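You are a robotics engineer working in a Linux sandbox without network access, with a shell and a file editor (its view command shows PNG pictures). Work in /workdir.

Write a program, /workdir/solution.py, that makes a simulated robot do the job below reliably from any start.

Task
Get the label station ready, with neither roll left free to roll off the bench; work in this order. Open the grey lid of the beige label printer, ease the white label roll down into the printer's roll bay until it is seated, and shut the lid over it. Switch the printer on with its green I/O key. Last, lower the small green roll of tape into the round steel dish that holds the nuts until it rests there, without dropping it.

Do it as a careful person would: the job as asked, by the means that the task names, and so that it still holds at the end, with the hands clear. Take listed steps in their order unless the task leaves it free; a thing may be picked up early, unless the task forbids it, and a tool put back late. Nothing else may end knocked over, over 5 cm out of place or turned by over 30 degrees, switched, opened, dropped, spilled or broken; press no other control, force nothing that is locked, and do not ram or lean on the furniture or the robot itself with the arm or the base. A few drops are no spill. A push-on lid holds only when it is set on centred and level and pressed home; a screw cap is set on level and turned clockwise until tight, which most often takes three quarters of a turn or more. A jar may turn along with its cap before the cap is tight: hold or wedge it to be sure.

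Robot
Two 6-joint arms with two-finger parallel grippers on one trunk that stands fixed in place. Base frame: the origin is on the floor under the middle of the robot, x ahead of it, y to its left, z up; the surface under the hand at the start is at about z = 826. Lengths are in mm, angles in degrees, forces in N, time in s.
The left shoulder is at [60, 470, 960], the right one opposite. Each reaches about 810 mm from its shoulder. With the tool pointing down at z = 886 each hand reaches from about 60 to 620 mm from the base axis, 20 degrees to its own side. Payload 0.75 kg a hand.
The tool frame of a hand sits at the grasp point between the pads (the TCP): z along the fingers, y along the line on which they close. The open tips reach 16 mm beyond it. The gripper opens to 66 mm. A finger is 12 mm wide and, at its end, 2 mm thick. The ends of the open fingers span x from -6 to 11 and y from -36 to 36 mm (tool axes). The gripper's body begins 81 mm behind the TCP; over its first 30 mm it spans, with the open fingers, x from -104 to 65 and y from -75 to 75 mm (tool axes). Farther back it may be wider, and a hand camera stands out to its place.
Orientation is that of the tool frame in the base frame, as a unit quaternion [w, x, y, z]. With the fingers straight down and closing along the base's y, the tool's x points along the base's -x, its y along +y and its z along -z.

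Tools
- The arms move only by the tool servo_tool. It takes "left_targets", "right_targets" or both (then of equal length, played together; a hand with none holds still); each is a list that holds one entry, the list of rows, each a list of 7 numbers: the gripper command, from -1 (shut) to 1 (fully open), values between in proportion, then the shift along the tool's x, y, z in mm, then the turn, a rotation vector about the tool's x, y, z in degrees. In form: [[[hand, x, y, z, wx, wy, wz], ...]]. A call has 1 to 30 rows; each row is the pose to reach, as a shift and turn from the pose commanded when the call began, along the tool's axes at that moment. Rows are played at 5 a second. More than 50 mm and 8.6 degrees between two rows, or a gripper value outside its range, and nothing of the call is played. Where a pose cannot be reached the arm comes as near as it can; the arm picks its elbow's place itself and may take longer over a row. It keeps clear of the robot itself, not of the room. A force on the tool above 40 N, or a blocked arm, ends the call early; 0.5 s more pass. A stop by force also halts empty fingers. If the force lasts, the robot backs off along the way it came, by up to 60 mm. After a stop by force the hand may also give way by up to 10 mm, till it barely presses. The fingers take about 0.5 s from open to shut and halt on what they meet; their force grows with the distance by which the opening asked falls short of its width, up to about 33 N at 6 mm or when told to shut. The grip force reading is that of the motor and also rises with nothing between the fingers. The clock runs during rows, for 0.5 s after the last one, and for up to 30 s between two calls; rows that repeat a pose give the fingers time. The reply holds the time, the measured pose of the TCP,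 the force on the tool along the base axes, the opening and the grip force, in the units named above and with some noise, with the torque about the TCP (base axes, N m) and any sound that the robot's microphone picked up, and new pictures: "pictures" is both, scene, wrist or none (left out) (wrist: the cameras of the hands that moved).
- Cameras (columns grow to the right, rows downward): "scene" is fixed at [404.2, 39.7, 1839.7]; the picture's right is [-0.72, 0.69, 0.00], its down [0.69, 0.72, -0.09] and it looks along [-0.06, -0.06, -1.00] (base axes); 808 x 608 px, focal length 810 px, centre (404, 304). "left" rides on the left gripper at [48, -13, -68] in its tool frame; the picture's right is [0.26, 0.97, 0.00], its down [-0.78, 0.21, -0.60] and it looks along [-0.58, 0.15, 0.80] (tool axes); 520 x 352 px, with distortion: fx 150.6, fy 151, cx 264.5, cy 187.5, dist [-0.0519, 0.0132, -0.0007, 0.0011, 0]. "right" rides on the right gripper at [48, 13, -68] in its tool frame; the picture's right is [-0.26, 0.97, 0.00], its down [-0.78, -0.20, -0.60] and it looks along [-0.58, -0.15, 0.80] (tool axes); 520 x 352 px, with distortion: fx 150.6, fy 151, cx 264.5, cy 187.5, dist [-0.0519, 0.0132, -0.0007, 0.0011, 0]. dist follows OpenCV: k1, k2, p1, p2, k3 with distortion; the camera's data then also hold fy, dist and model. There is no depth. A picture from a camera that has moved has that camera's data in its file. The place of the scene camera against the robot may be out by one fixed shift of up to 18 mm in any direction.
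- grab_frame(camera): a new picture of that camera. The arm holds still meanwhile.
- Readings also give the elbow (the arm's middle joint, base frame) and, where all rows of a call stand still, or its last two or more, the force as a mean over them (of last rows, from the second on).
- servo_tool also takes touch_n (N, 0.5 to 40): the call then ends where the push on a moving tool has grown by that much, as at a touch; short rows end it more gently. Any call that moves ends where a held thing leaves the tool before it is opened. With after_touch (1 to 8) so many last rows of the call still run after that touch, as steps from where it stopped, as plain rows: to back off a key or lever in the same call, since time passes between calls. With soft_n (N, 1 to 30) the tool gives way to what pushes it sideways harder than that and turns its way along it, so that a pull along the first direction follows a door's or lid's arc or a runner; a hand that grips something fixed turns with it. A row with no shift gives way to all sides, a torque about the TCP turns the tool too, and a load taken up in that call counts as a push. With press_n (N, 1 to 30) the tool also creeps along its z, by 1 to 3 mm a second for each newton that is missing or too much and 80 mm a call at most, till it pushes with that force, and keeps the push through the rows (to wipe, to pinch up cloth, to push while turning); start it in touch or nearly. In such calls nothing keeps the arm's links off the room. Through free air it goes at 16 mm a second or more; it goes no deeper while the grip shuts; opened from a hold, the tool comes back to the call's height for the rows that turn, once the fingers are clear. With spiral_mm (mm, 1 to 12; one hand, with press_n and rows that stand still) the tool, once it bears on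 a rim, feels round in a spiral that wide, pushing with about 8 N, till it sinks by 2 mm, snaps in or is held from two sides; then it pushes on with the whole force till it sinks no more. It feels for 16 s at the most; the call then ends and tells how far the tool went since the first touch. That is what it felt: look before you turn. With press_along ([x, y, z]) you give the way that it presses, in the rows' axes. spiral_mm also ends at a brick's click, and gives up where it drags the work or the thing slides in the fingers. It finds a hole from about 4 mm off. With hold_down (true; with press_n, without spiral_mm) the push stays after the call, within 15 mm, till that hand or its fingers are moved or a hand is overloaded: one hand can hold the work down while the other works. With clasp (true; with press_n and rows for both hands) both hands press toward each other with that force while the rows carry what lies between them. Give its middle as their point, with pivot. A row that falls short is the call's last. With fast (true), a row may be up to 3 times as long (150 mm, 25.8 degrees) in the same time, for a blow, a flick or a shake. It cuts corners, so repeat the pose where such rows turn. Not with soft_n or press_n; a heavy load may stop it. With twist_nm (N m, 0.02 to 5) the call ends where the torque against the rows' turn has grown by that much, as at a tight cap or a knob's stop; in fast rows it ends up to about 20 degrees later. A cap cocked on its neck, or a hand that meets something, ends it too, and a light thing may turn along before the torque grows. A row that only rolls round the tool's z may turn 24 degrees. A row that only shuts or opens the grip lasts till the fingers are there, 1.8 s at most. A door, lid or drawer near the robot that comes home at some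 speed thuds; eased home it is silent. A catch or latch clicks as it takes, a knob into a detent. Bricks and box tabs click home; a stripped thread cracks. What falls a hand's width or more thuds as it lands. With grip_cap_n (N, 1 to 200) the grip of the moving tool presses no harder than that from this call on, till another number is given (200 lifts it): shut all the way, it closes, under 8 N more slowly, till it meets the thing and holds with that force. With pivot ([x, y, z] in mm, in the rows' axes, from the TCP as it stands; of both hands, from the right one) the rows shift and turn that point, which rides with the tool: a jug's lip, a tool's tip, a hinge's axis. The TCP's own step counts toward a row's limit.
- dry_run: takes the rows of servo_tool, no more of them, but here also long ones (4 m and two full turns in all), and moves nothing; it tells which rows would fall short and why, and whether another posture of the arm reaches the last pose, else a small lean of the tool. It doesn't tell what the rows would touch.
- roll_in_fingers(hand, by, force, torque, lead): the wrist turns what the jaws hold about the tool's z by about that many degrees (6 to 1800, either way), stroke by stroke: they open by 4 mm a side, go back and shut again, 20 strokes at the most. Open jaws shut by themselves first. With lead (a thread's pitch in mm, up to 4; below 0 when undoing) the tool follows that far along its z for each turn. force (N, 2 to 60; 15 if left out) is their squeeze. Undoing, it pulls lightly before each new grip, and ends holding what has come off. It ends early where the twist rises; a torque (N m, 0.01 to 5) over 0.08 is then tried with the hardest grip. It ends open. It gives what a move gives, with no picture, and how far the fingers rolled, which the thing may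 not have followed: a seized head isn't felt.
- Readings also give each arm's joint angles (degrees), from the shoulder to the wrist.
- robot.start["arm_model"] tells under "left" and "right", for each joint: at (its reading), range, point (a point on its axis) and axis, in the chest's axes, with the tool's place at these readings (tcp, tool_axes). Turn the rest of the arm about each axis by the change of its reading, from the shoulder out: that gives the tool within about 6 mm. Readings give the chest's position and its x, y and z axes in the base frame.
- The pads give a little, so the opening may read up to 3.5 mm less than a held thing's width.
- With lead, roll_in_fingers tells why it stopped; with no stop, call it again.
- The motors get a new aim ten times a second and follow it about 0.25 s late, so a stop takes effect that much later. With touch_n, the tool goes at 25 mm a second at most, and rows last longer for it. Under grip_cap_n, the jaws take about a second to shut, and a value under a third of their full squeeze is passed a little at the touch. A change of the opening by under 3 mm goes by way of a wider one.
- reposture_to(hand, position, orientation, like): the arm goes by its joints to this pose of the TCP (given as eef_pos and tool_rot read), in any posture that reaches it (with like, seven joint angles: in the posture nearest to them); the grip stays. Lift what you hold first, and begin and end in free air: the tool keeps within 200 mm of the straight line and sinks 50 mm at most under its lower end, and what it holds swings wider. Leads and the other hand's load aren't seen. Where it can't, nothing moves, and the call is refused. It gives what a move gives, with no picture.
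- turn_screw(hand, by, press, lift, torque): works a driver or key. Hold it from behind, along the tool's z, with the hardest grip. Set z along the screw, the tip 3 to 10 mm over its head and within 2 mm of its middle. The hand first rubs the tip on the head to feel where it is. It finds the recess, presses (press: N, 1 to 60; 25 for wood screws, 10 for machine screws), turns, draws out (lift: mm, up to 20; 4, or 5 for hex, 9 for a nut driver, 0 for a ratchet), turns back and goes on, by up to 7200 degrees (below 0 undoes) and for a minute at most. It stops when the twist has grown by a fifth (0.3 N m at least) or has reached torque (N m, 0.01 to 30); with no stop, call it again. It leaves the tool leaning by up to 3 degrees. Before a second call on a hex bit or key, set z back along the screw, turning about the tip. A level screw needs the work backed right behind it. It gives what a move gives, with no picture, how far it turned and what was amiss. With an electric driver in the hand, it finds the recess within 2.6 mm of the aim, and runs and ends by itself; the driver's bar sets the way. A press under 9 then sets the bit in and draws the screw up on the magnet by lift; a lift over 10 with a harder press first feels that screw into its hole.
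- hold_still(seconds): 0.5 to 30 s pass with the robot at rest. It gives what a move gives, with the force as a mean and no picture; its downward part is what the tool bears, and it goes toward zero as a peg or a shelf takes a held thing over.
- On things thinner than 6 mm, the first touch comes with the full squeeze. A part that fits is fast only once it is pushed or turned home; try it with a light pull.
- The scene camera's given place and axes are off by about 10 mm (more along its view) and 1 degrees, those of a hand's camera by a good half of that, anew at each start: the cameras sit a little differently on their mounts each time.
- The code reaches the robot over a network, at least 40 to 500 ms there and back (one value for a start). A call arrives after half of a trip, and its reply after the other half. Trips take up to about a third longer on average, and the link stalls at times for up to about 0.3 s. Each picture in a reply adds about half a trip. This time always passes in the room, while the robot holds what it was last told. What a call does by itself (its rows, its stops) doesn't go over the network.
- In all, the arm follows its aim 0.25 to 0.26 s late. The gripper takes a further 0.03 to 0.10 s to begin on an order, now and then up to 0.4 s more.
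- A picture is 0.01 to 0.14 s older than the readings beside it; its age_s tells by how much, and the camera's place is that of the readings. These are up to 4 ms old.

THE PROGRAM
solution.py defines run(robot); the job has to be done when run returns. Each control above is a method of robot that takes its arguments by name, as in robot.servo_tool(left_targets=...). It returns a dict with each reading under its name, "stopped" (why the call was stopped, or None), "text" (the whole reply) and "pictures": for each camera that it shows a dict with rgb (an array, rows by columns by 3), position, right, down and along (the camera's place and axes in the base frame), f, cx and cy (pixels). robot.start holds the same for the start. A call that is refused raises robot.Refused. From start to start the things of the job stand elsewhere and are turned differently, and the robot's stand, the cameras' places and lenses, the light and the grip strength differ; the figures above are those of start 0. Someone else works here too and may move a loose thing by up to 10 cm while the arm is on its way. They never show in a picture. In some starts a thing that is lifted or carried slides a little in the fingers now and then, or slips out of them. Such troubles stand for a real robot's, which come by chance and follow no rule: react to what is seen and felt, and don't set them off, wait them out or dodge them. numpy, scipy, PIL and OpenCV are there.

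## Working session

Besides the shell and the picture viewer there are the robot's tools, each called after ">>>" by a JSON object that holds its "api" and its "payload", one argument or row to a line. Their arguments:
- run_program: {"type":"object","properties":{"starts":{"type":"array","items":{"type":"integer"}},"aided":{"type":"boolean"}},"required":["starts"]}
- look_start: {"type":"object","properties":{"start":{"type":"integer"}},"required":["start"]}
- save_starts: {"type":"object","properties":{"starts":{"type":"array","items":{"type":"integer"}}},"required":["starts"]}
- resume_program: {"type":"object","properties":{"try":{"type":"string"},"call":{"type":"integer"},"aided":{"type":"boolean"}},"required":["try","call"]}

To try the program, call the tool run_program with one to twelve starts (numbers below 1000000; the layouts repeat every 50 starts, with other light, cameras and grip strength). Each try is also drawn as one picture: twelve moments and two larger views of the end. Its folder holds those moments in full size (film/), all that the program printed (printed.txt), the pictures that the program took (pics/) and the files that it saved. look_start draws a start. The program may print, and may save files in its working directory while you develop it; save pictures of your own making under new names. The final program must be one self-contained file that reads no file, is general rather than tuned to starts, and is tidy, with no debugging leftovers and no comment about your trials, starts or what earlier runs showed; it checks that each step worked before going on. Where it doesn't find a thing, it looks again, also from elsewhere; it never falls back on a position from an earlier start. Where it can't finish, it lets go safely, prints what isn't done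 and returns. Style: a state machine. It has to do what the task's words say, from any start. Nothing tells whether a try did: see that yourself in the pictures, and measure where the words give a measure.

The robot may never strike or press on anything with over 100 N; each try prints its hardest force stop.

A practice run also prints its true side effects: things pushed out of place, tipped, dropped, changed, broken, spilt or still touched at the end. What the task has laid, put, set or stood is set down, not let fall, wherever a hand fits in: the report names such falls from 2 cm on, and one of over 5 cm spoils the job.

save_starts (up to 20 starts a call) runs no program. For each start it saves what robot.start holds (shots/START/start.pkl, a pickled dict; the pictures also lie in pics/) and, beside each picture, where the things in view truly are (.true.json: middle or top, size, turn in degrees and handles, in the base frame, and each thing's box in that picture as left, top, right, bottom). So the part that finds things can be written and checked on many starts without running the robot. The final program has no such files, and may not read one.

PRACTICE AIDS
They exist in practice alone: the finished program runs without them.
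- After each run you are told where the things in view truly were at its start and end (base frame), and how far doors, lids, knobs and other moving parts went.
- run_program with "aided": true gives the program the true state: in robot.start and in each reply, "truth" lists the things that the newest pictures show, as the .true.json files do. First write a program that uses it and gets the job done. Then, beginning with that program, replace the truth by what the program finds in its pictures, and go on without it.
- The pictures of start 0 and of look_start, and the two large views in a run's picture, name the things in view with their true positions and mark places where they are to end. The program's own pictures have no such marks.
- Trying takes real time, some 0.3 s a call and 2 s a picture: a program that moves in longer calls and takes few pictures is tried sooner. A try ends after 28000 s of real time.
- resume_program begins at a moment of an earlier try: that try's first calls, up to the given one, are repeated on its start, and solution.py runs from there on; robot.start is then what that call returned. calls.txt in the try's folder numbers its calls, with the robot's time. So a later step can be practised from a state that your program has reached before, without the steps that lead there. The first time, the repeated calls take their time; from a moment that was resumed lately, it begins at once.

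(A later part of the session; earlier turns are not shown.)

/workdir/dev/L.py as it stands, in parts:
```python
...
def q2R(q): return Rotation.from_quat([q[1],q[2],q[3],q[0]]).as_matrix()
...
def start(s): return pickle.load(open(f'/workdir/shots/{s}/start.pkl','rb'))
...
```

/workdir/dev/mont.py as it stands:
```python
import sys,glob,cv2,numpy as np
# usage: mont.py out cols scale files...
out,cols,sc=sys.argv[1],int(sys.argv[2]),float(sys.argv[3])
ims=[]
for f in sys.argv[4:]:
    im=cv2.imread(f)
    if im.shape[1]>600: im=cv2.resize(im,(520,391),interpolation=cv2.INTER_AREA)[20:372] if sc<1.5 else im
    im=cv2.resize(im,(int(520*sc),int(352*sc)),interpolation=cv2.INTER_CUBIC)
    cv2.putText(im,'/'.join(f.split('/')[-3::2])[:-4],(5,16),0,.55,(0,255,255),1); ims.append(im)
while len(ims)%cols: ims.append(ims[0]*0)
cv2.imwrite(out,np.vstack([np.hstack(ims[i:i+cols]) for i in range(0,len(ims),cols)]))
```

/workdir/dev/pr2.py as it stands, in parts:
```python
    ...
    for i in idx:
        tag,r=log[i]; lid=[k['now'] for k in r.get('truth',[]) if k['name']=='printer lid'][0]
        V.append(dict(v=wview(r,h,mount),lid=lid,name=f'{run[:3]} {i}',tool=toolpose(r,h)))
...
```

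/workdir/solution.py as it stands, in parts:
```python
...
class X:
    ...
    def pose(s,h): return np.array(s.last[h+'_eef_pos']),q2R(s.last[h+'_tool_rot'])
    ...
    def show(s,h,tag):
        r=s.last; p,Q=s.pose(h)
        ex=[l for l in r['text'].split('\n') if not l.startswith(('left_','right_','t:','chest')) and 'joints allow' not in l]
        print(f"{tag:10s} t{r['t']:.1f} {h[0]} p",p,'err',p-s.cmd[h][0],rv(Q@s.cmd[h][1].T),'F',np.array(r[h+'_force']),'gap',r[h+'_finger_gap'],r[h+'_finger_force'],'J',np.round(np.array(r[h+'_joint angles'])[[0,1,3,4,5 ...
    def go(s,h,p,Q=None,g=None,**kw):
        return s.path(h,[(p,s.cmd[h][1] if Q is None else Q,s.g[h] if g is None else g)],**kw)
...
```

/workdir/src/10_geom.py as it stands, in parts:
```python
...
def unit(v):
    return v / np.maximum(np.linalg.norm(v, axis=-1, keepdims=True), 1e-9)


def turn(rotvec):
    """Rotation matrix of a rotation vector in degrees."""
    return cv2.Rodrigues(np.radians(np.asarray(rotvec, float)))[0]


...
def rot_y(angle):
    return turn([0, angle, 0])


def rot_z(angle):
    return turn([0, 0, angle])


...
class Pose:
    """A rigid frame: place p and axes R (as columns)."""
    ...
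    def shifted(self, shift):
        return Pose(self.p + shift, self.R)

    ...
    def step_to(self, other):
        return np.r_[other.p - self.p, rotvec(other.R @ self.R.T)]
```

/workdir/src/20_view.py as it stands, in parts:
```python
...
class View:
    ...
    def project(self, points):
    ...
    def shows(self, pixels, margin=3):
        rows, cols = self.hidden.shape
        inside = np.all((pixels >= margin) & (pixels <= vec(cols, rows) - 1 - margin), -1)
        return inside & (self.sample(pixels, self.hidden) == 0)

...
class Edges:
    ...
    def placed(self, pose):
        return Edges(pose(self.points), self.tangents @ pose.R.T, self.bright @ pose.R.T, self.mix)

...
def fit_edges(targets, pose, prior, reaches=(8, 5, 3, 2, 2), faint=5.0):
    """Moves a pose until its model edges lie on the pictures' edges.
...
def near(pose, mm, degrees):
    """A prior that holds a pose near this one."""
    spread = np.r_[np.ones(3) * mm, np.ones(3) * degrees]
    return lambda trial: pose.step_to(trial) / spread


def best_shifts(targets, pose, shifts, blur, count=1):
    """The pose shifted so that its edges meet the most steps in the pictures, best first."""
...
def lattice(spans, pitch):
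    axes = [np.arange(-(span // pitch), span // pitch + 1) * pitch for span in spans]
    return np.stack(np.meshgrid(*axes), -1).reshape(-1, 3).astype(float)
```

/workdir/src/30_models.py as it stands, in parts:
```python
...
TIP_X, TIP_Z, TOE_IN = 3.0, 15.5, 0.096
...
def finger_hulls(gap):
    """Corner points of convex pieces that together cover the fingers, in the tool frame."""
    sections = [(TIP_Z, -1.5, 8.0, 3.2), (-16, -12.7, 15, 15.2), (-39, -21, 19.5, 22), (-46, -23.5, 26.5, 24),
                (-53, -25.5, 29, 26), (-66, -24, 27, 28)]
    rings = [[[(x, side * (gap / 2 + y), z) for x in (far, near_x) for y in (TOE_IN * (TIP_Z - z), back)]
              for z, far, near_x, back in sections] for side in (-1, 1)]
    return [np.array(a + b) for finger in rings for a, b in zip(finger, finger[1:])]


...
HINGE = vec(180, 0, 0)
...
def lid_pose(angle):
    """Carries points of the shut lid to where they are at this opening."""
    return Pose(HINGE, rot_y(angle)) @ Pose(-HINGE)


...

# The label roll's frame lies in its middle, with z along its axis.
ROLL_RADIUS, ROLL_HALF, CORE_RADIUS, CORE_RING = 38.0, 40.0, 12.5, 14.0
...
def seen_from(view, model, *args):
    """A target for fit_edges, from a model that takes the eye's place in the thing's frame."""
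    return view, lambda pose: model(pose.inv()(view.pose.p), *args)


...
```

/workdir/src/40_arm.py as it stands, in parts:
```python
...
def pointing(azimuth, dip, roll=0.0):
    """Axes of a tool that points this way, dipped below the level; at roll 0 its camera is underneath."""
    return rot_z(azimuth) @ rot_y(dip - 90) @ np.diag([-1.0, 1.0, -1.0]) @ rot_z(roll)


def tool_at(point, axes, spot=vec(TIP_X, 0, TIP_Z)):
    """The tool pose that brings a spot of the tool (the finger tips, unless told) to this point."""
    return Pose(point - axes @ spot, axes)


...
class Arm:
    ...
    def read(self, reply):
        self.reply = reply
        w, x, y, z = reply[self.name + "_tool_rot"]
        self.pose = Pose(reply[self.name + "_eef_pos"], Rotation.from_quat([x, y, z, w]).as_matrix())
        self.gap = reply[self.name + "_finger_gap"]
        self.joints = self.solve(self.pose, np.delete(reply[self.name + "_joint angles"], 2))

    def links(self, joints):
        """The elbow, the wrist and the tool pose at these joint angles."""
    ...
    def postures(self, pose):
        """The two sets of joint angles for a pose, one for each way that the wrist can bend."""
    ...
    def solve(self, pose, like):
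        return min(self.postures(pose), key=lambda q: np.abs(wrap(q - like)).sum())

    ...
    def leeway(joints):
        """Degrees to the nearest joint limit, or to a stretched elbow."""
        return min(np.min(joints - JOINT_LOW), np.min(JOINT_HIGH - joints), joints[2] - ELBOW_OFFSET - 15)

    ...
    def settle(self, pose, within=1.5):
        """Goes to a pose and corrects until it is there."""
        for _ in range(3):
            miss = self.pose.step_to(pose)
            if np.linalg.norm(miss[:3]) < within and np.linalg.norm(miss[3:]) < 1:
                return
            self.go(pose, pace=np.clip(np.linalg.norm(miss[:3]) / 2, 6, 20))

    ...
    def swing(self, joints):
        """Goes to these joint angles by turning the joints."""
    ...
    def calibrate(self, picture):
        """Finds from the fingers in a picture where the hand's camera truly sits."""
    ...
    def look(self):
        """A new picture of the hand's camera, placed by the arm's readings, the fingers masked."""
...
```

View /workdir/dev/c.jpg

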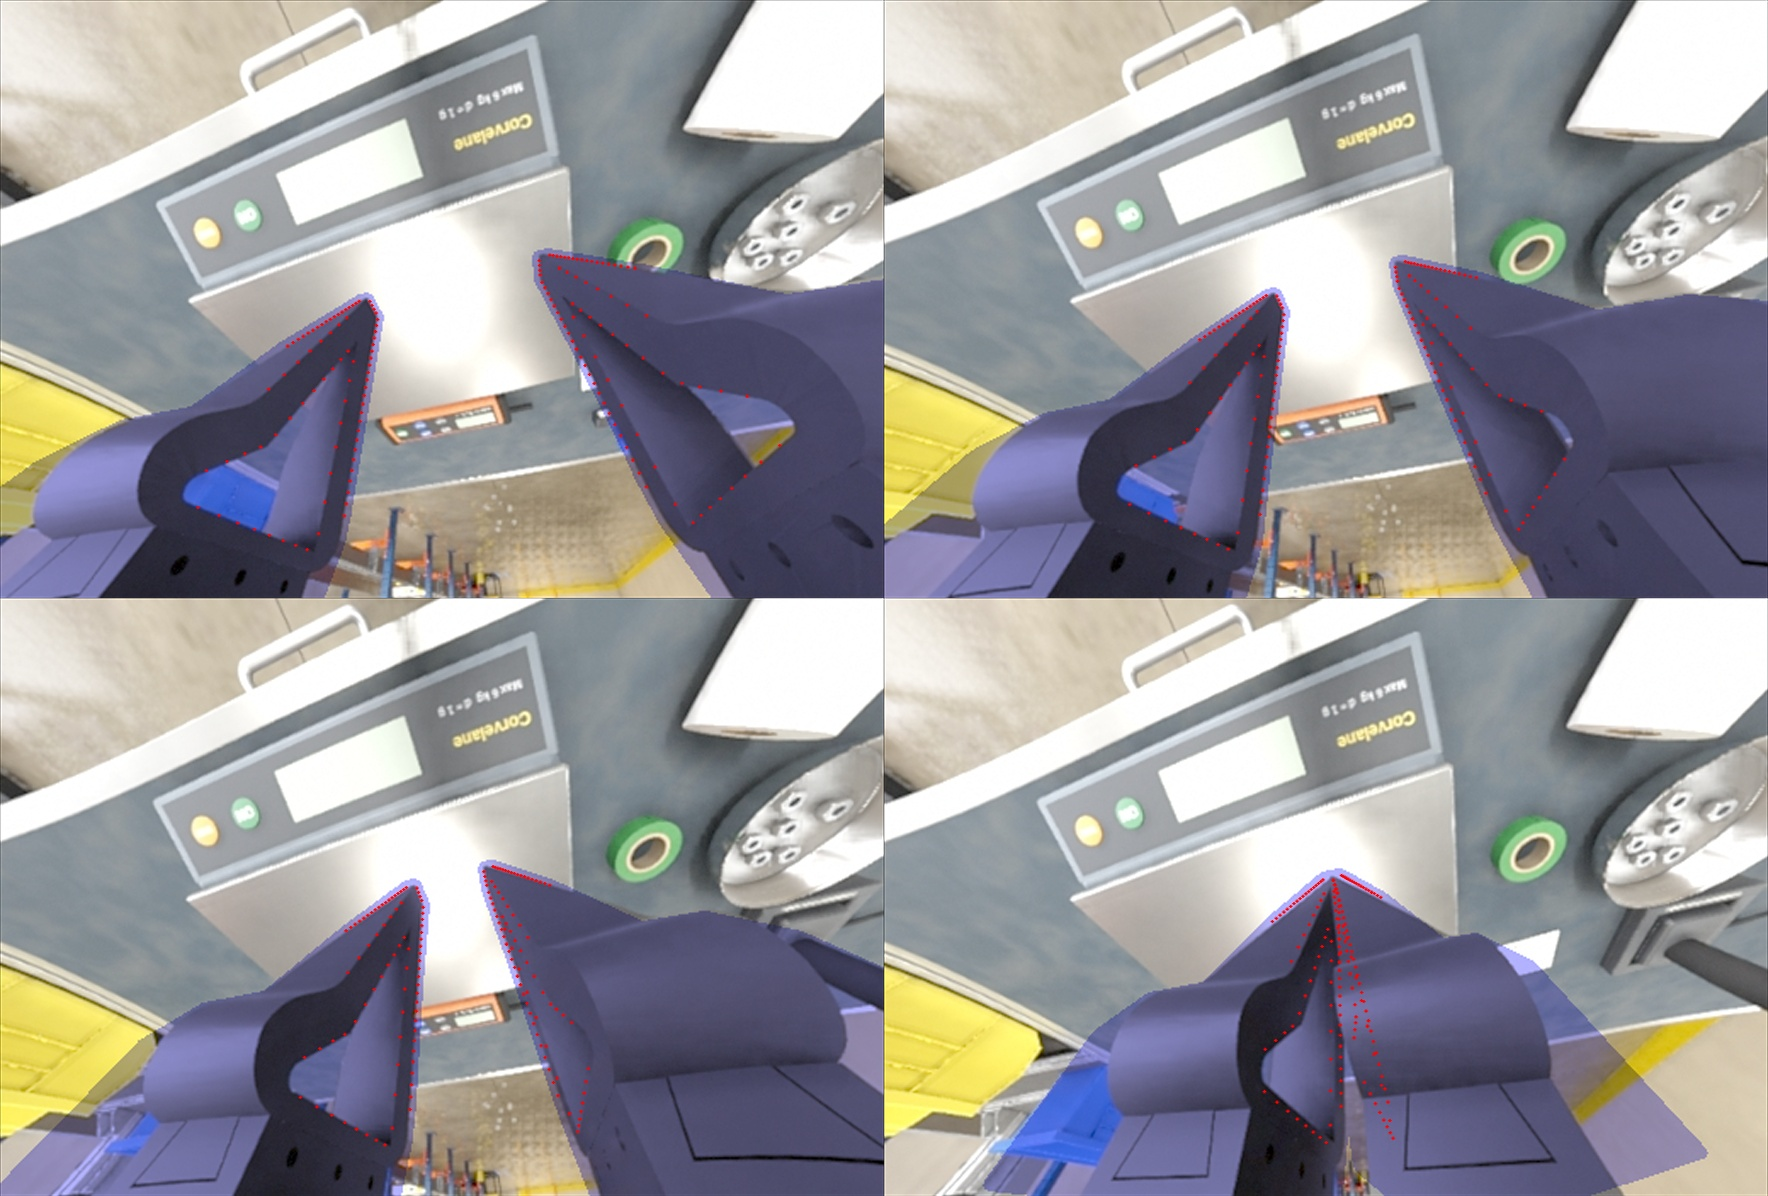

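```bash
cd /workdir; python - <<'EOF'
s=open('src/30_models.py').read()
s=s.replace("""    sections = [(TIP_Z, -1.5, 8.0, 3.2), (-16, -12.7, 15, 15.2), (-39, -21, 19.5, 22), (-46, -23.5, 26.5, 24),
                (-53, -25.5, 29, 26), (-66, -24, 27, 28)]""","""    sections = [(TIP_Z, -1.5, 8.0, 3.2), (-16, -12.7, 15.5, 16), (-39, -21, 21, 24), (-46, -23.5, 27.5, 26),
                (-53, -25.5, 29.5, 27), (-66, -24, 27, 28)]""")
open('src/30_models.py','w').write(s)
s=open('src/20_view.py').read()
s+='''
def search_fit(targets, guess, spans, prior, pitch=3, tries=5):
    """Searches round a guess and fits. Returns the pose, and how many edge points fit and were tried."""
    starts = best_shifts(targets, guess, lattice(spans, pitch), 2.5, tries)
    return max((fit_edges(targets, pose, prior, (6, 4, 3, 2, 2)) for pose in starts), key=lambda fit: fit[1])


'''
open('src/20_view.py','w').write(s)
EOF
cat > dev/H.py <<'EOF'
# ---- dev harness
import pickle, time
np.set_printoptions(precision=1,suppress=True,linewidth=220)
LOG=[]; T={}; NOTES=[]
class Spy:
    def __init__(s,robot):
        s.r=robot; s.start=robot.start; s.Refused=robot.Refused; s.t=0; s.note('start',{},robot.start)
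    def note(s,name,kw,r):
        for k in r.get('truth') or []: T[k['name']]=k
        s.t=r.get('t',s.t); LOG.append((name,kw,r))
        ex=[l for l in r['text'].split('\n') if not l.startswith(('left_','right_','t:','chest','taken')) and 'joints allow' not in l and l.strip()]
        if ex and name!='start': print(f'   [{len(LOG)-1}] t{s.t:.0f}',' | '.join(ex)[:200])
    def __getattr__(s,name):
        f=getattr(s.r,name)
        def call(**kw):
            r=f(**kw); s.note(name,kw,r); return r
        return call
def show(a,tag,want=None):
    r=a.reply; h=a.name
    print(f"{tag:8s} [{len(LOG)-1}] {h[0]}",a.pose.p,'' if want is None else want.step_to(a.pose),'F',np.array(r[h+'_force']),'gap',a.gap,r[h+'_finger_force'],'J',np.round(a.joints))
def draw(view,edges=None,s=2,gamma=.75,label=None):
    o=(255*(view.rgb[:,:,::-1]/255.)**gamma).astype(np.uint8)
    o=cv2.resize(o,None,fx=s,fy=s,interpolation=cv2.INTER_CUBIC)
    for e,c in zip(edges if isinstance(edges,list) else [edges],[(0,0,255),(0,255,0),(255,0,255)]):
        if e is None or not len(e): continue
        px=view.project(e.points)
        for p in (px[view.shows(px)]+.5)*s-.5: cv2.circle(o,tuple(np.round(p*8).astype(int)),8,c,-1,cv2.LINE_AA,3)
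    cv2.putText(o,str(label),(5,16),0,.5,(0,255,255),1)
    return o
def snap(tag,view,*things):
    """things: (pose, model, args...)"""
    es=[m(p.inv()(view.pose.p),*a).placed(p) for p,m,*a in things]
    cv2.imwrite(f'v{len(LOG)-1:03d}_{tag}.jpg',draw(view,es,1.5,label=f'{len(LOG)-1} {tag}'))
def save(): pickle.dump(LOG,open('log.pkl','wb'))
def true_printer():
    t=T['printer lid']; return Pose(np.array(t['pivot'])-HINGE)
def true_roll():
    t=T['label roll']; return Pose(t['centre'],rot_z(t['yaw'])@rot_y(90))
EOF
cat > dev/mk.sh <<'EOF'
#!/bin/sh
cd /workdir; cat src/[0-8]*.py dev/H.py "$@" > solution.py
EOF
cat > dev/e8.py <<'EOF'
LID_GAP=34
def cage(printer,angle,back=0.):
    lid=printer@lid_pose(angle)
    z=printer.R@pointing(-50,18+0.1*angle)[:,2]
    y=unit(np.cross(z,lid.R[:,0])); R=np.column_stack([np.cross(y,z),y,z])
    return tool_at(lid([24.5,6-0.05*angle,32+0.065*angle])-back*z,R)
def park(L,R):
    L.go(Pose([270,380,1150],pointing(0,90)),pace=30); R.go(Pose([270,-420,1150],pointing(0,90)),pace=30)
def look_printer(a,P,lid,span=15,tag='printer'):
    v=a.look(); P2,f,t=search_fit([seen_from(v,printer_edges,lid)],P,(span,)*3,near(P,span,2.5))
    print('   fit',tag,f,t,'vs true',true_printer().step_to(P2)); snap(tag,v,(P2,printer_edges,lid)); return P2
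def goto(a,pose):
    q=min((q for q in a.postures(pose) if a.leeway(q)>0),key=lambda q:np.abs(q-a.joints).sum()); a.swing(q)
def run(robot):
  robot=Spy(robot)
  try:
    L,R=Arm(robot,'left'),Arm(robot,'right')
    for a in (L,R): a.calibrate(robot.start['pictures'][a.name])
    park(L,R); robot.grab_frame(camera='scene')
    P=true_printer()
    p=cage(P,0,70).shifted([0,0,30]); print(L.postures(p))
    goto(L,p); show(L,'pre',p)
    P=look_printer(L,P,0)
    p=cage(P,0,35); L.go((p,LID_GAP)); L.settle(p); show(L,'near',p)
    P=look_printer(L,P,0,6)
    p=cage(P,0,35); L.settle(p); p=cage(P,0); L.go(p,pace=6); show(L,'in',p)
    look_printer(L,P,0,6)
    for ths in ([2,4,6,8,10],[15,20,25,30],[35,40,45],[50,55,60],[65,70,75],[80,85,90],[95,99]):
        L.go(*[cage(P,t) for t in ths],pace=9,free=False); show(L,f'arc{ths[-1]}',cage(P,ths[-1])); look_printer(L,P,T['printer lid']['now'],6); print('   lid',T['printer lid']['now'])
    L.go(cage(P,99,50)); robot.hold_still(seconds=3); L.look(); print('   lid',T['printer lid']['now'])
    th=T['printer lid']['now']; L.go(cage(P,th),pace=6); L.look(); print('   lid',T['printer lid']['now'])
    for ths in ([90,85,80],[75,70],[65,60],[55,50],[45,40],[35,30],[25,20],[15,10],[5,0]):
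        L.go(*[cage(P,t) for t in ths],pace=9,free=False); show(L,f'arc{ths[-1]}',cage(P,ths[-1])); robot.hold_still(seconds=1); L.look(); print('   lid',T['printer lid']['now'])
    L.go(cage(P,0,50)); L.look(); print('   lid',T['printer lid']['now'])
  finally: save()
EOF
dev/mk.sh dev/e8.py; python -c "import ast;ast.parse(open('solution.py').read())"
```

```text
(no output)
```

>>> {"api": "run_program", "payload": {
  "starts": [0],
  "aided": true
}}

```text
start 0: the program ran to its end; ended at 75 s after 63 calls; force stops 0; side effects: none; picture: runs/009_start0/film.png
truly, at the start (base frame, mm): printer lid middle [507.0, 45.0, 928.0], turned to -0.0 degrees (shut 0.0, open 105.0); label roll middle [345.0, -96.0, 864.0], turned -116.0 degrees; printer power key middle [405.0, 85.0, 901.0], slid to -0.0 (shut 0.0, open 2.0); insulating tape middle [364.0, -301.0, 835.0], turned 36.0 degrees; parts dish top [540.0, -160.0, 840.0], turned -90.0 degrees; print key middle [405.0, 5.0, 901.0], slid to -0.0 (shut 0.0, open 2.0); label printer middle [467.0, 45.0, 864.0], turned -90.0 degrees; nut middle [510.0, -172.0, 844.0], turned 25.0 degrees; nut middle [538.0, -163.0, 844.0], turned 2.0 degrees; nut middle [532.0, -130.0, 844.0], turned -21.0 degrees; nut middle [544.0, -191.0, 844.0], turned -90.0 degrees; steel parts dish middle [540.0, -160.0, 847.0], turned -90.0 degrees; nut middle [566.0, -176.0, 844.0], turned -67.0 degrees; nut middle [570.0, -149.0, 844.0], turned -44.0 degrees
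truly, at the end (base frame, mm): printer lid middle [545.0, 45.0, 974.0], turned to 42.3 degrees (shut 0.0, open 105.0); label roll middle [345.0, -96.0, 864.0], turned -116.0 degrees; printer power key middle [405.0, 85.0, 901.0], slid to -0.0 (shut 0.0, open 2.0); insulating tape middle [364.0, -301.0, 835.0], turned 36.0 degrees; parts dish top [540.0, -160.0, 840.0], turned -90.0 degrees; print key middle [405.0, 5.0, 901.0], slid to -0.0 (shut 0.0, open 2.0); label printer middle [467.0, 45.0, 864.0], turned -90.0 degrees; label printer cord middle [609.0, 136.0, 836.0]; nut middle [532.0, -130.0, 844.0], turned -21.0 degrees; nut middle [510.0, -172.0, 844.0], turned 25.0 degrees; nut middle [538.0, -163.0, 844.0], turned 2.0 degrees; steel parts dish middle [540.0, -160.0, 847.0], turned -90.0 degrees; nut middle [570.0, -149.0, 844.0], turned -44.0 degrees; left bench drawer middle [456.0, -89.0, 679.0], slid to 0.0 (shut 0.0, open 360.0); nut middle [566.0, -176.0, 844.0], turned -67.0 degrees; nut middle [544.0, -191.0, 844.0], turned -90.0 degrees
truly, parts that move: printer lid turns from 0 (shut) to 105 (open) degrees: -0 at the start, -0 to 97.8 on the way, 42.3 at the end; printer power key slides from 0 (shut) to 2 (open) mm: -0 at the start, -0 to -0 on the way, -0 at the end; print key slides from 0 (shut) to 2 (open) mm: -0 at the start, -0 to -0 on the way, -0 at the end; scale power key slides from 0 (shut) to 2 (open) mm: -0 at the start, -0 to -0 on the way, -0 at the end; tare key slides from 0 (shut) to 2 (open) mm: -0 at the start, -0 to -0 on the way, -0 at the end; left bench drawer slides from 0 (shut) to 360 (open) mm: 0 at the start, 0 to 0 on the way, 0 at the end; scanner trigger slides from 0 (shut) to 4 (open) mm: -0 at the start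, -0 to -0 on the way, -0 at the end
[20] l [ 490.8   63.7 1041.3] [-2.5 -1.  -1.9  0.2  0.4 -0.5] F [-13.1   7.4   2.9] gap 33.4 0.2 J [  41.   14.   98. -104.   -7.   50.]
   fit printer 56 64 vs true [16.   6.4  0.6  0.9 -2.7  1. ]
   lid 37.4
arc60    [22] l [ 528.1   62.6 1063.2] [-4.2 -1.4  0.2  0.1 -0.  -0.4] F [-16.8   9.5  -0.3] gap 33.7 0.1 J [  38.   18.   87. -138.  -14.  101.]
   fit printer 0 0 vs true [ 7.6 11.5 -4.6  2.3 -1.4  1. ]
   lid 53.0
arc75    [24] l [ 571.7   61.3 1075.6] [-3.3 -2.5  3.8 -0.5 -0.1 -0.2] F [-17.5  10.   -1.8] gap 33.7 0.4 J [  35.   25.   73. -146.  -22.  126.]
   fit printer 0 0 vs true [  1.6   5.5 -10.6   2.3  -1.4   1. ]
   lid 70.4
arc90    [26] l [ 616.6   63.7 1076.4] [-1.7 -0.5  7.5 -0.8 -0.6  0.3] F [-20.2  11.2   0.3] gap 33.3 0.1 J [  32.   34.   58. -151.  -29.  144.]
   fit printer 0 0 vs true [  1.6   5.5 -10.6   2.3  -1.4   1. ]
   lid 87.8
arc99    [28] l [ 643.3   65.6 1071.4] [-0.   1.   9.6 -0.5 -0.1  0.1] F [-12.6   7.3   2.1] gap 33.4 0.0 J [  31.   40.   46. -153.  -36.  154.]
   fit printer 0 0 vs true [  1.6   5.5 -10.6   2.3  -1.4   1. ]
   lid 97.8
   lid 90.1
   lid 94.6
arc80    [35] l [ 591.4   65.1 1078.7] [ 1.9  1.2  6.6 -0.2 -0.6  0.3] F [21.3 -7.1  6.4] gap 33.3 0.1 J [  34.   28.   67. -149.  -24.  133.]
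   lid 81.1
arc70    [38] l [ 561.9   63.7 1075.5] [ 1.3 -0.1  5.4 -0.2 -0.6 -0.1] F [19.1 -7.8  3.7] gap 33.2 0.0 J [  36.   23.   77. -145.  -19.  119.]
   lid 70.0
arc60    [41] l [ 533.1   64.1 1065.5] [ 0.8  0.1  2.5  0.2 -0.4 -0.2] F [16.6 -6.3  0.8] gap 33.2 0.0 J [  38.   19.   86. -138.  -14.  101.]
   lid 58.1
arc50    [44] l [ 501.9   57.5 1053.6] [-3.8 -6.9  2.6  0.  -0.1 -0.5] F [15.1 -8.5 -3.9] gap 33.6 0.1 J [  41.   16.   93. -125.   -9.   77.]
   lid 49.1
arc40    [47] l [ 477.3   60.6 1037.3] [-4.3 -4.5  2.9  0.3 -0.5 -1. ] F [ 13.3 -11.5  -6.1] gap 33.6 0.1 J [ 42.  13. 101. -76.  -6.  16.]
   lid 42.9
arc30    [50] l [ 456.8   60.3 1016.8] [-4.  -5.9  3.  -0.3 -0.3 -0.7] F [ 11.9 -13.2  -2.5] gap 33.6 0.0 J [ 45.  13. 107. -25.  -9. -48.]
   lid 42.3
arc20    [53] l [440.2  62.5 988.7] [-3.8 -5.  -1.2  0.2 -0.2 -0.7] F [ 1.9 -2.4  6.1] gap 33.6 0.0 J [ 46.  14. 113.  -9. -16. -76.]
   lid 42.3
arc10    [56] l [428.1  63.2 963.4] [-3.5 -5.8 -0.1  0.1 -0.1 -0.6] F [ 3.9 -2.3  6.6] gap 33.6 0.0 J [ 47.  16. 117.  -3. -22. -94.]
   lid 42.3
arc0     [59] l [420.3  64.8 936.1] [-3.8 -6.   0.7 -0.1 -0.  -0.6] F [ 2.9 -1.4  6.3] gap 33.6 0.0 J [  48.   19.  119.   -1.  -30. -106.]
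   lid 42.3
   lid 42.3
```

```bash
cd /workdir; head -40 runs/009_start0/printed.txt | cut -c1-200; python dev/mont.py dev/c.jpg 3 0.75 runs/009_start0/v*.jpg; ls runs/009_start0/pics | grep left.png | tr '\n' ' '
```

```text
(array([ 47.8,   1.7, 131.6, 175.2,  25.3,  79.1]), array([  47.8,    1.7,  131.6,   -4.8,  -25.3, -100.9]))
pre      [4] l [373.4 111.8 988.1] [-1.5  0.2 -2.6  0.2  0.  -0.6] F [ 2.8 -1.9  7.8] gap 66.2 0.0 J [  48.    2.  132.   -6.  -26. -100.]
   fit printer 111 120 vs true [ 9.3  8.4 -7.3  1.   0.1  0.4]
near     [9] l [405.2  93.8 939.8] [-0.1  0.1 -3.5  0.5  0.3  0.1] F [-2.9  3.1 -5.7] gap 33.4 0.0 J [  46.   14.  126.   -5.  -31. -102.]
   fit printer 85 96 vs true [ 7.6 11.5 -4.6  2.3 -1.4  1. ]
in       [14] l [422.8  71.7 933.9] [-1.3  0.9 -1.5  0.5  0.1 -0.2] F [-10.   10.9   2.2] gap 33.4 0.1 J [  47.   19.  120.   -2.  -29. -106.]
   fit printer 75 81 vs true [ 7.9 10.7 -5.   1.1 -0.4  0.1]
arc10    [16] l [430.2  69.4 957.2] [-1.4  0.4 -6.3  0.9  0.4 -0.4] F [ -2.4   1.5 -12.3] gap 34.0 0.5 J [ 47.  16. 117.  -4. -22. -93.]
   fit printer 21 24 vs true [ 7.4  8.9 -3.6  0.3 -0.6  0.2]
   lid 5.1
arc30    [18] l [ 458.8   66.7 1006.4] [-2.   0.5 -7.4  0.7  0.5 -0.2] F [  0.3   2.3 -10.4] gap 33.4 0.5 J [ 44.  13. 108. -26.  -9. -47.]
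   fit printer 54 84 vs true [ 8.3 10.8 -3.3  1.7 -0.9 -0.1]
   lid 23.5
arc45    [20] l [ 490.8   63.7 1041.3] [-2.5 -1.  -1.9  0.2  0.4 -0.5] F [-13.1   7.4   2.9] gap 33.4 0.2 J [  41.   14.   98. -104.   -7.   50.]
   fit printer 56 64 vs true [16.   6.4  0.6  0.9 -2.7  1. ]
   lid 37.4
arc60    [22] l [ 528.1   62.6 1063.2] [-4.2 -1.4  0.2  0.1 -0.  -0.4] F [-16.8   9.5  -0.3] gap 33.7 0.1 J [  38.   18.   87. -138.  -14.  101.]
   fit printer 0 0 vs true [ 7.6 11.5 -4.6  2.3 -1.4  1. ]
   lid 53.0
arc75    [24] l [ 571.7   61.3 1075.6] [-3.3 -2.5  3.8 -0.5 -0.1 -0.2] F [-17.5  10.   -1.8] gap 33.7 0.4 J [  35.   25.   73. -146.  -22.  126.]
   fit printer 0 0 vs true [  1.6   5.5 -10.6   2.3  -1.4   1. ]
   lid 70.4
arc90    [26] l [ 616.6   63.7 1076.4] [-1.7 -0.5  7.5 -0.8 -0.6  0.3] F [-20.2  11.2   0.3] gap 33.3 0.1 J [  32.   34.   58. -151.  -29.  144.]
   fit printer 0 0 vs true [  1.6   5.5 -10.6   2.3  -1.4   1. ]
   lid 87.8
arc99    [28] l [ 643.3   65.6 1071.4] [-0.   1.   9.6 -0.5 -0.1  0.1] F [-12.6   7.3   2.1] gap 33.4 0.0 J [  31.   40.   46. -153.  -36.  154.]
   fit printer 0 0 vs true [  1.6   5.5 -10.6   2.3  -1.4   1. ]
   lid 97.8
   lid 90.1
   lid 94.6
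arc80    [35] l [ 591.4   65.1 1078.7] [ 1.9  1.2  6.6 -0.2 -0.6  0.3] F [21.3 -7.1  6.4] gap 33.3 0.1 J [  34.   28.   67. -149.  -24.  133.]
   lid 81.1
arc70    [38] l [ 561.9   63.7 1075.5] [ 1.3 -0.1  5.4 -0.2 -0.6 -0.1] F [19.1 -7.8  3.7] gap 33.2 0.0 J [  36.   23.   77. -145.  -19.  119.]
   lid 70.0
arc60    [41] l [ 533.1   64.1 1065.5] [ 0.8  0.1  2.5  0.2 -0.4 -0.2] F [16.6 -6.3  0.8] gap 33.2 0.0 J [  38.   19.   86. -138.  -14.  101.]
   lid 58.1
arc50    [44] l [ 501.9   57.5 1053.6] [-3.8 -6.9  2.6  0.  -0.1 -0.5] F [15.1 -8.5 -3.9] gap 33.6 0.1 J [  41.   16.   93. -125.   -9.   77.]
   lid 49.1
arc40    [47] l [ 477.3   60.6 1037.3] [-4.3 -4.5  2.9  0.3 -0.5 -1. ] F [ 13.3 -11.5  -6.1] gap 33.6 0.1 J [ 42.  13. 101. -76.  -6.  16.]
   lid 42.9
000_left.png 006_left.png 012_left.png 018_left.png 020_left.png 023_left.png 025_left.png 028_left.png 030_left.png 032_left.png 035_left.png 038_left.png 041_left.png 044_left.png 048_left.png 051_left.png 055_left.png 058_left.png 062_left.png 066_left.png 069_left.png 073_left.png 075_left.png 
```

View /workdir/dev/c.jpg

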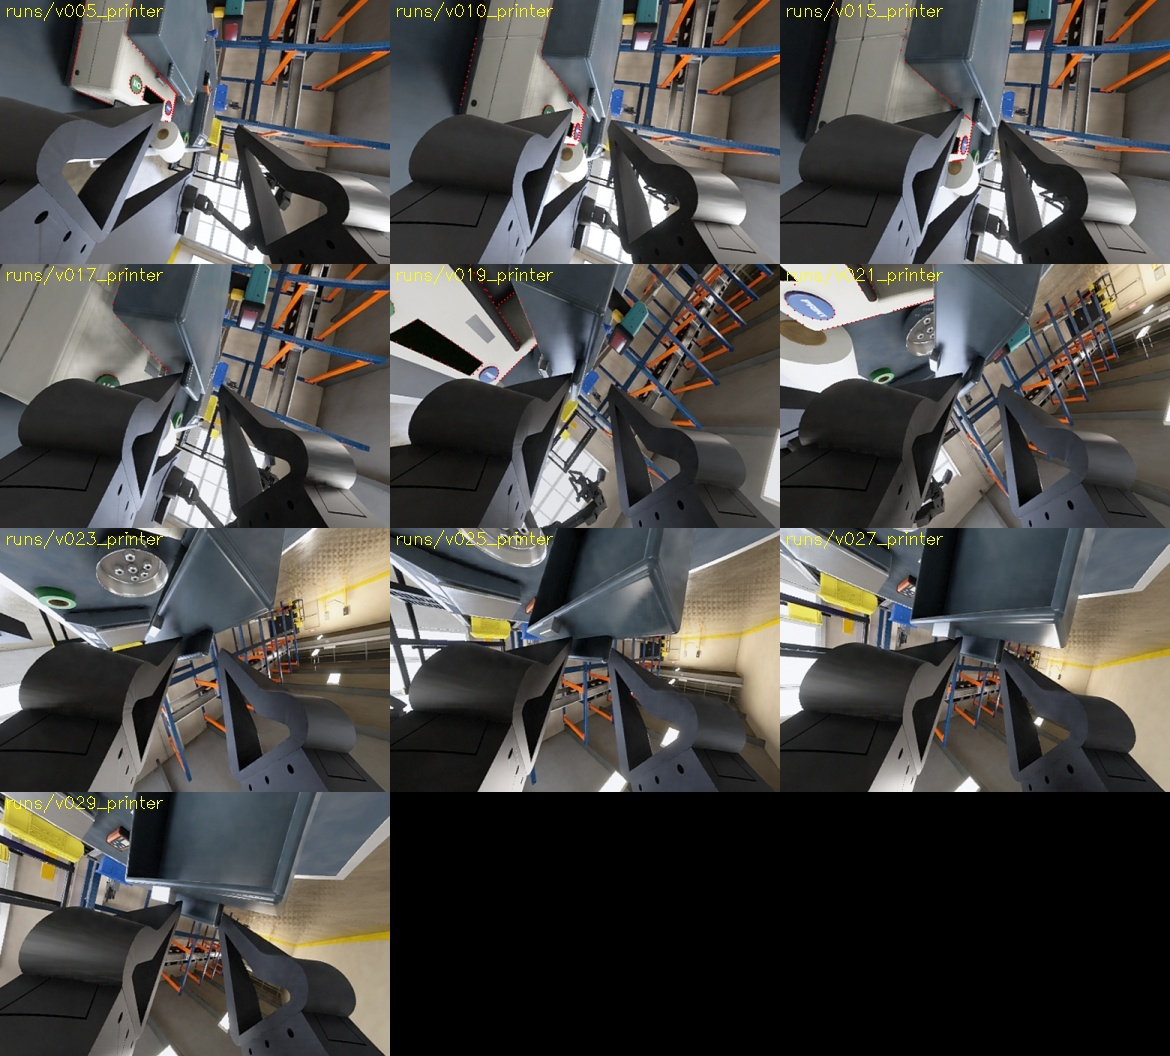

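```bash
cd /workdir; cat > dev/an.py <<'EOF'
exec(open('/workdir/dev/L.py').read())
log=pickle.load(open(sys.argv[1]+'/log.pkl','rb')); h=sys.argv[2]
class Rb: start=log[0][2]
a=Arm(Rb,h); cmd=a.pose
for i,(n,kw,r) in enumerate(log):
    if n=='reposture_to' and kw['hand']==h: cmd=Pose(kw['position'],q2R(kw['orientation']))
    elif n=='servo_tool' and h+'_targets' in kw:
        row=kw[h+'_targets'][0][-1]; cmd=cmd@Pose(row[1:4],turn(row[4:]))
    else: continue
    a.read(r)
    if r['stopped']: cmd=a.pose
    print(i,n[:5],len(kw.get(h+'_targets',[[]])[0]),'t',r['t'],'J',a.joints,'meas-cmd',a.joints-a.solve(cmd,a.joints),cmd.step_to(a.pose)[:3],[l for l in r['text'].split('\n') if not l.startswith(('left_','right_','t:','chest')) and 'joints allow' not in l])
EOF
python dev/an.py runs/009_start0 left; python dev/mont.py dev/c.jpg 3 1 runs/009_start0/pics/0{51,55,58,62,66,69}_left.png
```

```text
1 servo 10 t 3.2 J [ 21.8  -23.64  94.42   1.11 106.94  22.38] meas-cmd [-1.2   0.67 -0.54  0.91 -0.1  -0.65] [4.01 0.13 0.17] []
4 repos 0 t 8.8 J [  47.7     1.86  131.88   -6.17  -25.65 -100.  ] meas-cmd [-0.29  0.21 -0.1  -1.17 -0.03  1.04] [ 0.84  0.07 -1.08] []
6 servo 3 t 10.4 J [  46.97   13.86  126.4    -5.74  -31.64 -101.26] meas-cmd [ 0.01  0.28  0.94 -0.34 -0.07  0.25] [-3.8   3.04 -8.63] []
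7 servo 3 t 11.6 J [  46.82   13.97  126.16   -5.12  -31.28 -101.94] meas-cmd [ 0.31  1.6   0.73  0.28 -0.18 -0.43] [ -4.24   1.13 -18.61] []
8 servo 2 t 12.5 J [  46.41   13.91  126.55   -5.64  -30.9  -101.39] meas-cmd [ 0.24  1.54 -0.21  0.15  0.2  -0.3 ] [ -1.02  -1.59 -12.84] []
9 servo 2 t 13.6 J [  46.37   13.96  126.3    -5.4   -31.01 -101.54] meas-cmd [ 0.27  1.59  0.73  0.4   0.57 -0.45] [ -4.23   2.26 -21.  ] []
11 servo 3 t 15.2 J [  47.05   13.47  127.     -2.41  -30.16 -105.4 ] meas-cmd [-0.33  2.16 -0.29 -0.83  0.38  0.77] [  1.47   0.64 -18.39] []
12 servo 3 t 16.3 J [  47.32   12.87  127.15   -1.6   -30.54 -106.26] meas-cmd [-0.19  2.19 -0.16 -0.02  0.48 -0.09] [  1.25   1.14 -19.82] []
13 servo 2 t 17.3 J [  46.95   12.42  126.8    -2.59  -30.28 -105.32] meas-cmd [-0.06  1.94  0.53 -0.61  0.74  0.43] [ -2.66   2.2  -23.38] []
14 servo 7 t 19.2 J [  47.34   18.55  120.13   -1.81  -29.37 -106.26] meas-cmd [-0.2   0.07  0.84 -0.35  0.16 -0.03] [-2.03  4.13 -6.89] []
16 servo 6 t 21.4 J [ 46.66  15.76 117.16  -4.35 -22.17 -92.81] meas-cmd [ 0.01  2.4   0.93 -0.51  0.14 -0.04] [ -3.28   2.34 -30.18] []
18 servo 10 t 24.4 J [ 43.94  13.12 107.97 -25.54  -9.16 -47.31] meas-cmd [ 0.11  2.32  1.28 -0.17 -0.17 -0.09] [ -2.57   0.49 -32.52] []
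20 servo 8 t 27.1 J [  41.01   14.45   97.8  -104.22   -7.1    50.22] meas-cmd [ 0.12  0.08  0.91 -2.02 -0.2   1.97] [-3.69  0.9  -9.03] []
22 servo 8 t 29.7 J [  38.1    18.46   86.63 -137.68  -13.68  101.16] meas-cmd [ 0.37 -0.32  1.33  0.22  0.33 -0.4 ] [-5.25 -0.26 -6.56] []
24 servo 8 t 32.1 J [  35.06   25.15   73.14 -146.34  -21.53  126.  ] meas-cmd [ 0.36 -0.33  1.02  0.69  0.51 -0.36] [-4.16 -1.92 -2.91] []
26 servo 8 t 34.5 J [  32.22   33.58   58.36 -150.92  -28.92  144.2 ] meas-cmd [ 0.19 -0.67  1.28  0.47  1.06 -0.17] [-2.35 -0.28  0.71] []
28 servo 6 t 36.6 J [  30.54   40.48   46.32 -153.42  -35.56  154.33] meas-cmd [-0.11 -0.17 -0.29  0.   -0.59  0.46] [-0.5   0.99  2.89] []
30 servo 2 t 37.8 J [  29.37   30.08   62.97 -148.24  -31.64  147.78] meas-cmd [0.2  2.66 0.27 0.05 0.27 0.  ] [  4.26  -4.6  -32.33] []
33 servo 7 t 43.4 J [  31.06   34.25   57.48 -151.36  -29.46  144.24] meas-cmd [-1.18 -0.07  0.51  0.04  0.09  0.19] [ 7.59 12.1  -3.08] []
35 servo 7 t 45.4 J [  33.68   28.11   67.47 -149.29  -24.49  133.21] meas-cmd [-0.99  2.28 -0.52 -0.96 -0.28  0.82] [ 12.16   6.52 -23.63] []
38 servo 5 t 48.6 J [  35.62   23.05   76.87 -144.72  -19.23  118.71] meas-cmd [-0.97  2.38 -0.46 -0.24 -0.32 -0.09] [ 11.35   4.61 -23.84] []
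41 servo 5 t 51.8 J [  37.66   18.86   85.69 -138.18  -14.03  101.29] meas-cmd [-0.97  2.42 -0.24 -0.69 -0.5   0.15] [ 10.32   4.39 -25.73] []
44 servo 5 t 55.2 J [  40.73   15.82   93.25 -125.09   -8.55   77.28] meas-cmd [-0.02  2.6  -0.59 -4.55 -0.15  4.65] [  5.07  -2.98 -24.58] []
47 servo 5 t 58.5 J [ 42.47  13.39 100.9  -76.45  -5.99  15.62] meas-cmd [-0.35  2.25 -0.11 -4.05 -0.33  3.36] [  3.94  -0.79 -22.99] []
50 servo 5 t 62.0 J [ 44.56  12.76 107.14 -24.79  -9.27 -47.84] meas-cmd [-0.18  2.44 -0.19  0.18  0.19 -0.2 ] [  3.97  -0.94 -23.3 ] []
53 servo 5 t 65.3 J [ 46.14  13.65 112.65  -8.78 -15.62 -76.37] meas-cmd [-0.22  0.28 -0.02  0.26  0.12 -0.52] [ 1.84  1.57 -2.97] []
56 servo 5 t 68.5 J [ 47.45  15.63 116.55  -2.99 -22.34 -93.72] meas-cmd [-0.11  0.27 -0.31  0.45  0.46 -0.53] [ 1.93  0.43 -1.8 ] []
59 servo 5 t 71.7 J [  48.12   18.86  119.46   -1.28  -29.54 -106.31] meas-cmd [-0.09  0.15 -0.3   0.18  0.47 -0.08] [ 1.5   0.09 -0.95] []
62 servo 3 t 74.5 J [  47.15    9.45  129.64   -2.25  -30.83 -105.72] meas-cmd [ 0.1   2.05 -0.17 -0.19  0.4  -0.01] [ -0.47  -1.26 -17.84] []
```

View /workdir/dev/c.jpg

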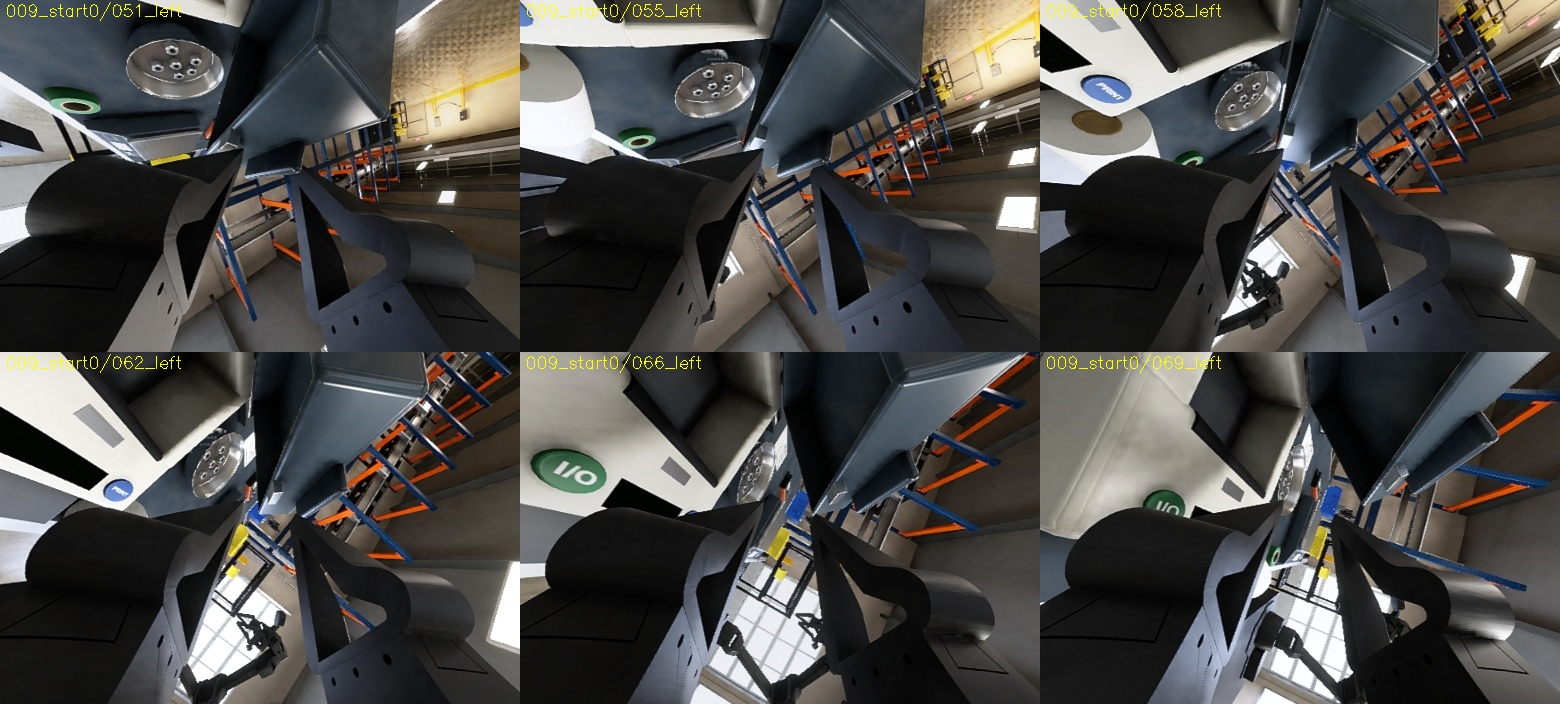

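```bash
cd /workdir
cat > dev/e9.py <<'EOF'
def hull(a,q):
    e,w,p=a.links(q)
    pts=[(3,35,15),(3,-35,15),(0,75,-88),(0,-75,-88),(-120,0,-100),(-120,0,-135),(70,0,-60),(70,0,-100),(0,0,-200)]
    return np.vstack([p(pts),[(w+e)/2]])
def run(robot):
  robot=Spy(robot); rng=np.random.default_rng(3)
  try:
    L,R=Arm(robot,'left'),Arm(robot,'right')
    for a in (L,R): a.calibrate(robot.start['pictures'][a.name])
    home={a.name:Pose([270,-a.side*400,1150],pointing(0,90)) for a in (L,R)}
    for a in (L,R): a.swing(a.postures(home[a.name])[0])
    robot.grab_frame(camera='scene'); P=true_printer()
    def ok(a,q):
        H=hull(a,q)-P.p
        return a.leeway(q)>6 and H[:,2].min()>70 and not np.any((H[:,0]>170)&((H[:,2]<170)|(H[:,1]>90))) and np.all(np.hypot(*(H+P.p)[:,:2].T)>190)
    for a in (L,R):
        n=0
        for k in range(20000):
            A=pointing(a.side*rng.uniform(0,100),rng.uniform(25,85),rng.uniform(-110,110))
            look=A@unit(vec(-.15,0,1)); cam=P([10,0,0])-look*rng.uniform(140,220)
            pose=Pose(cam-A@a.camera.p,A); q=a.postures(pose)[rng.integers(2)]
            if abs(q[4])<12 or not all(ok(a,a.joints+(q-a.joints)*s) for s in np.linspace(.1,1,10)): continue
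            try:
                a.swing(q); a.look()
                if n%2: 
                    q2=q+rng.choice([-1.5,1.5],6); 
                    if ok(a,q2): a.go(a.links(q2)[2],pace=9); a.look()
            except (robot.Refused,Trouble) as e: print('refused',str(e)[:100])
            n+=1
            if n==16: break
        a.go(a.pose.shifted([-30,-a.side*30,40])); a.swing(a.postures(home[a.name])[0])
  finally: save()
EOF
dev/mk.sh dev/e9.py; python - <<'EOF'
import json
for s in range(20):
    T={t['name']:t for t in json.load(open(f'/workdir/shots/{s}/pics/000_scene.true.json'))['things']}
    print(s,*[(k,T[k]['centre'][:2],T[k].get('yaw')) if k in T else None for k in ('label printer','label roll','insulating tape')])
EOF
```

```text
0 ('label printer', [467.0, 45.0], -90.0) ('label roll', [345.0, -96.0], -116.0) ('insulating tape', [364.0, -301.0], 36.0)
1 ('label printer', [367.0, 145.0], -90.0) ('label roll', [237.0, -71.0], -94.0) ('insulating tape', [298.0, -167.0], -158.0)
2 ('label printer', [417.0, 95.0], -90.0) ('label roll', [330.0, -30.0], 100.0) ('insulating tape', [362.0, -269.0], -33.0)
3 ('label printer', [417.0, 95.0], -90.0) ('label roll', [295.0, -93.0], -61.0) ('insulating tape', [441.0, -248.0], -43.0)
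4 ('label printer', [367.0, 145.0], -90.0) ('label roll', [259.0, -82.0], -16.0) ('insulating tape', [241.0, -190.0], -90.0)
5 ('label printer', [417.0, 95.0], -90.0) ('label roll', [302.0, -61.0], 110.0) ('insulating tape', [296.0, -225.0], 122.0)
6 ('label printer', [417.0, 145.0], -90.0) ('label roll', [326.0, -22.0], -21.0) ('insulating tape', [447.0, -213.0], 42.0)
7 ('label printer', [467.0, 45.0], -90.0) ('label roll', [397.0, -234.0], -24.0) ('insulating tape', [523.0, -292.0], -97.0)
8 ('label printer', [417.0, 145.0], -90.0) ('label roll', [285.0, -104.0], 87.0) ('insulating tape', [531.0, -227.0], -105.0)
9 ('label printer', [417.0, 45.0], -90.0) ('label roll', [354.0, -152.0], 15.0) ('insulating tape', [328.0, -307.0], -130.0)
10 ('label printer', [467.0, 95.0], -90.0) ('label roll', [350.0, -60.0], -14.0) ('insulating tape', [361.0, -260.0], -103.0)
11 ('label printer', [467.0, 95.0], -90.0) ('label roll', [391.0, -76.0], 13.0) ('insulating tape', [362.0, -229.0], 107.0)
12 ('label printer', [467.0, 145.0], -90.0) ('label roll', [343.0, -84.0], 120.0) ('insulating tape', [532.0, -192.0], 67.0)
13 ('label printer', [367.0, 145.0], -90.0) ('label roll', [276.0, -38.0], -36.0) ('insulating tape', [320.0, -205.0], 70.0)
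14 ('label printer', [417.0, 95.0], -90.0) ('label roll', [304.0, -169.0], 43.0) ('insulating tape', [419.0, -260.0], -136.0)
15 ('label printer', [417.0, 45.0], -90.0) ('label roll', [353.0, -132.0], -167.0) ('insulating tape', [499.0, -320.0], 8.0)
16 ('label printer', [467.0, 145.0], -90.0) ('label roll', [339.0, -29.0], 95.0) ('insulating tape', [413.0, -180.0], -106.0)
17 ('label printer', [367.0, 95.0], -90.0) ('label roll', [236.0, -65.0], -85.0) ('insulating tape', [261.0, -179.0], 167.0)
18 ('label printer', [417.0, 45.0], -90.0) ('label roll', [285.0, -162.0], -177.0) ('insulating tape', [527.0, -322.0], -1.0)
19 ('label printer', [467.0, 95.0], -90.0) ('label roll', [353.0, -167.0], -69.0) ('insulating tape', [445.0, -282.0], -156.0)
```

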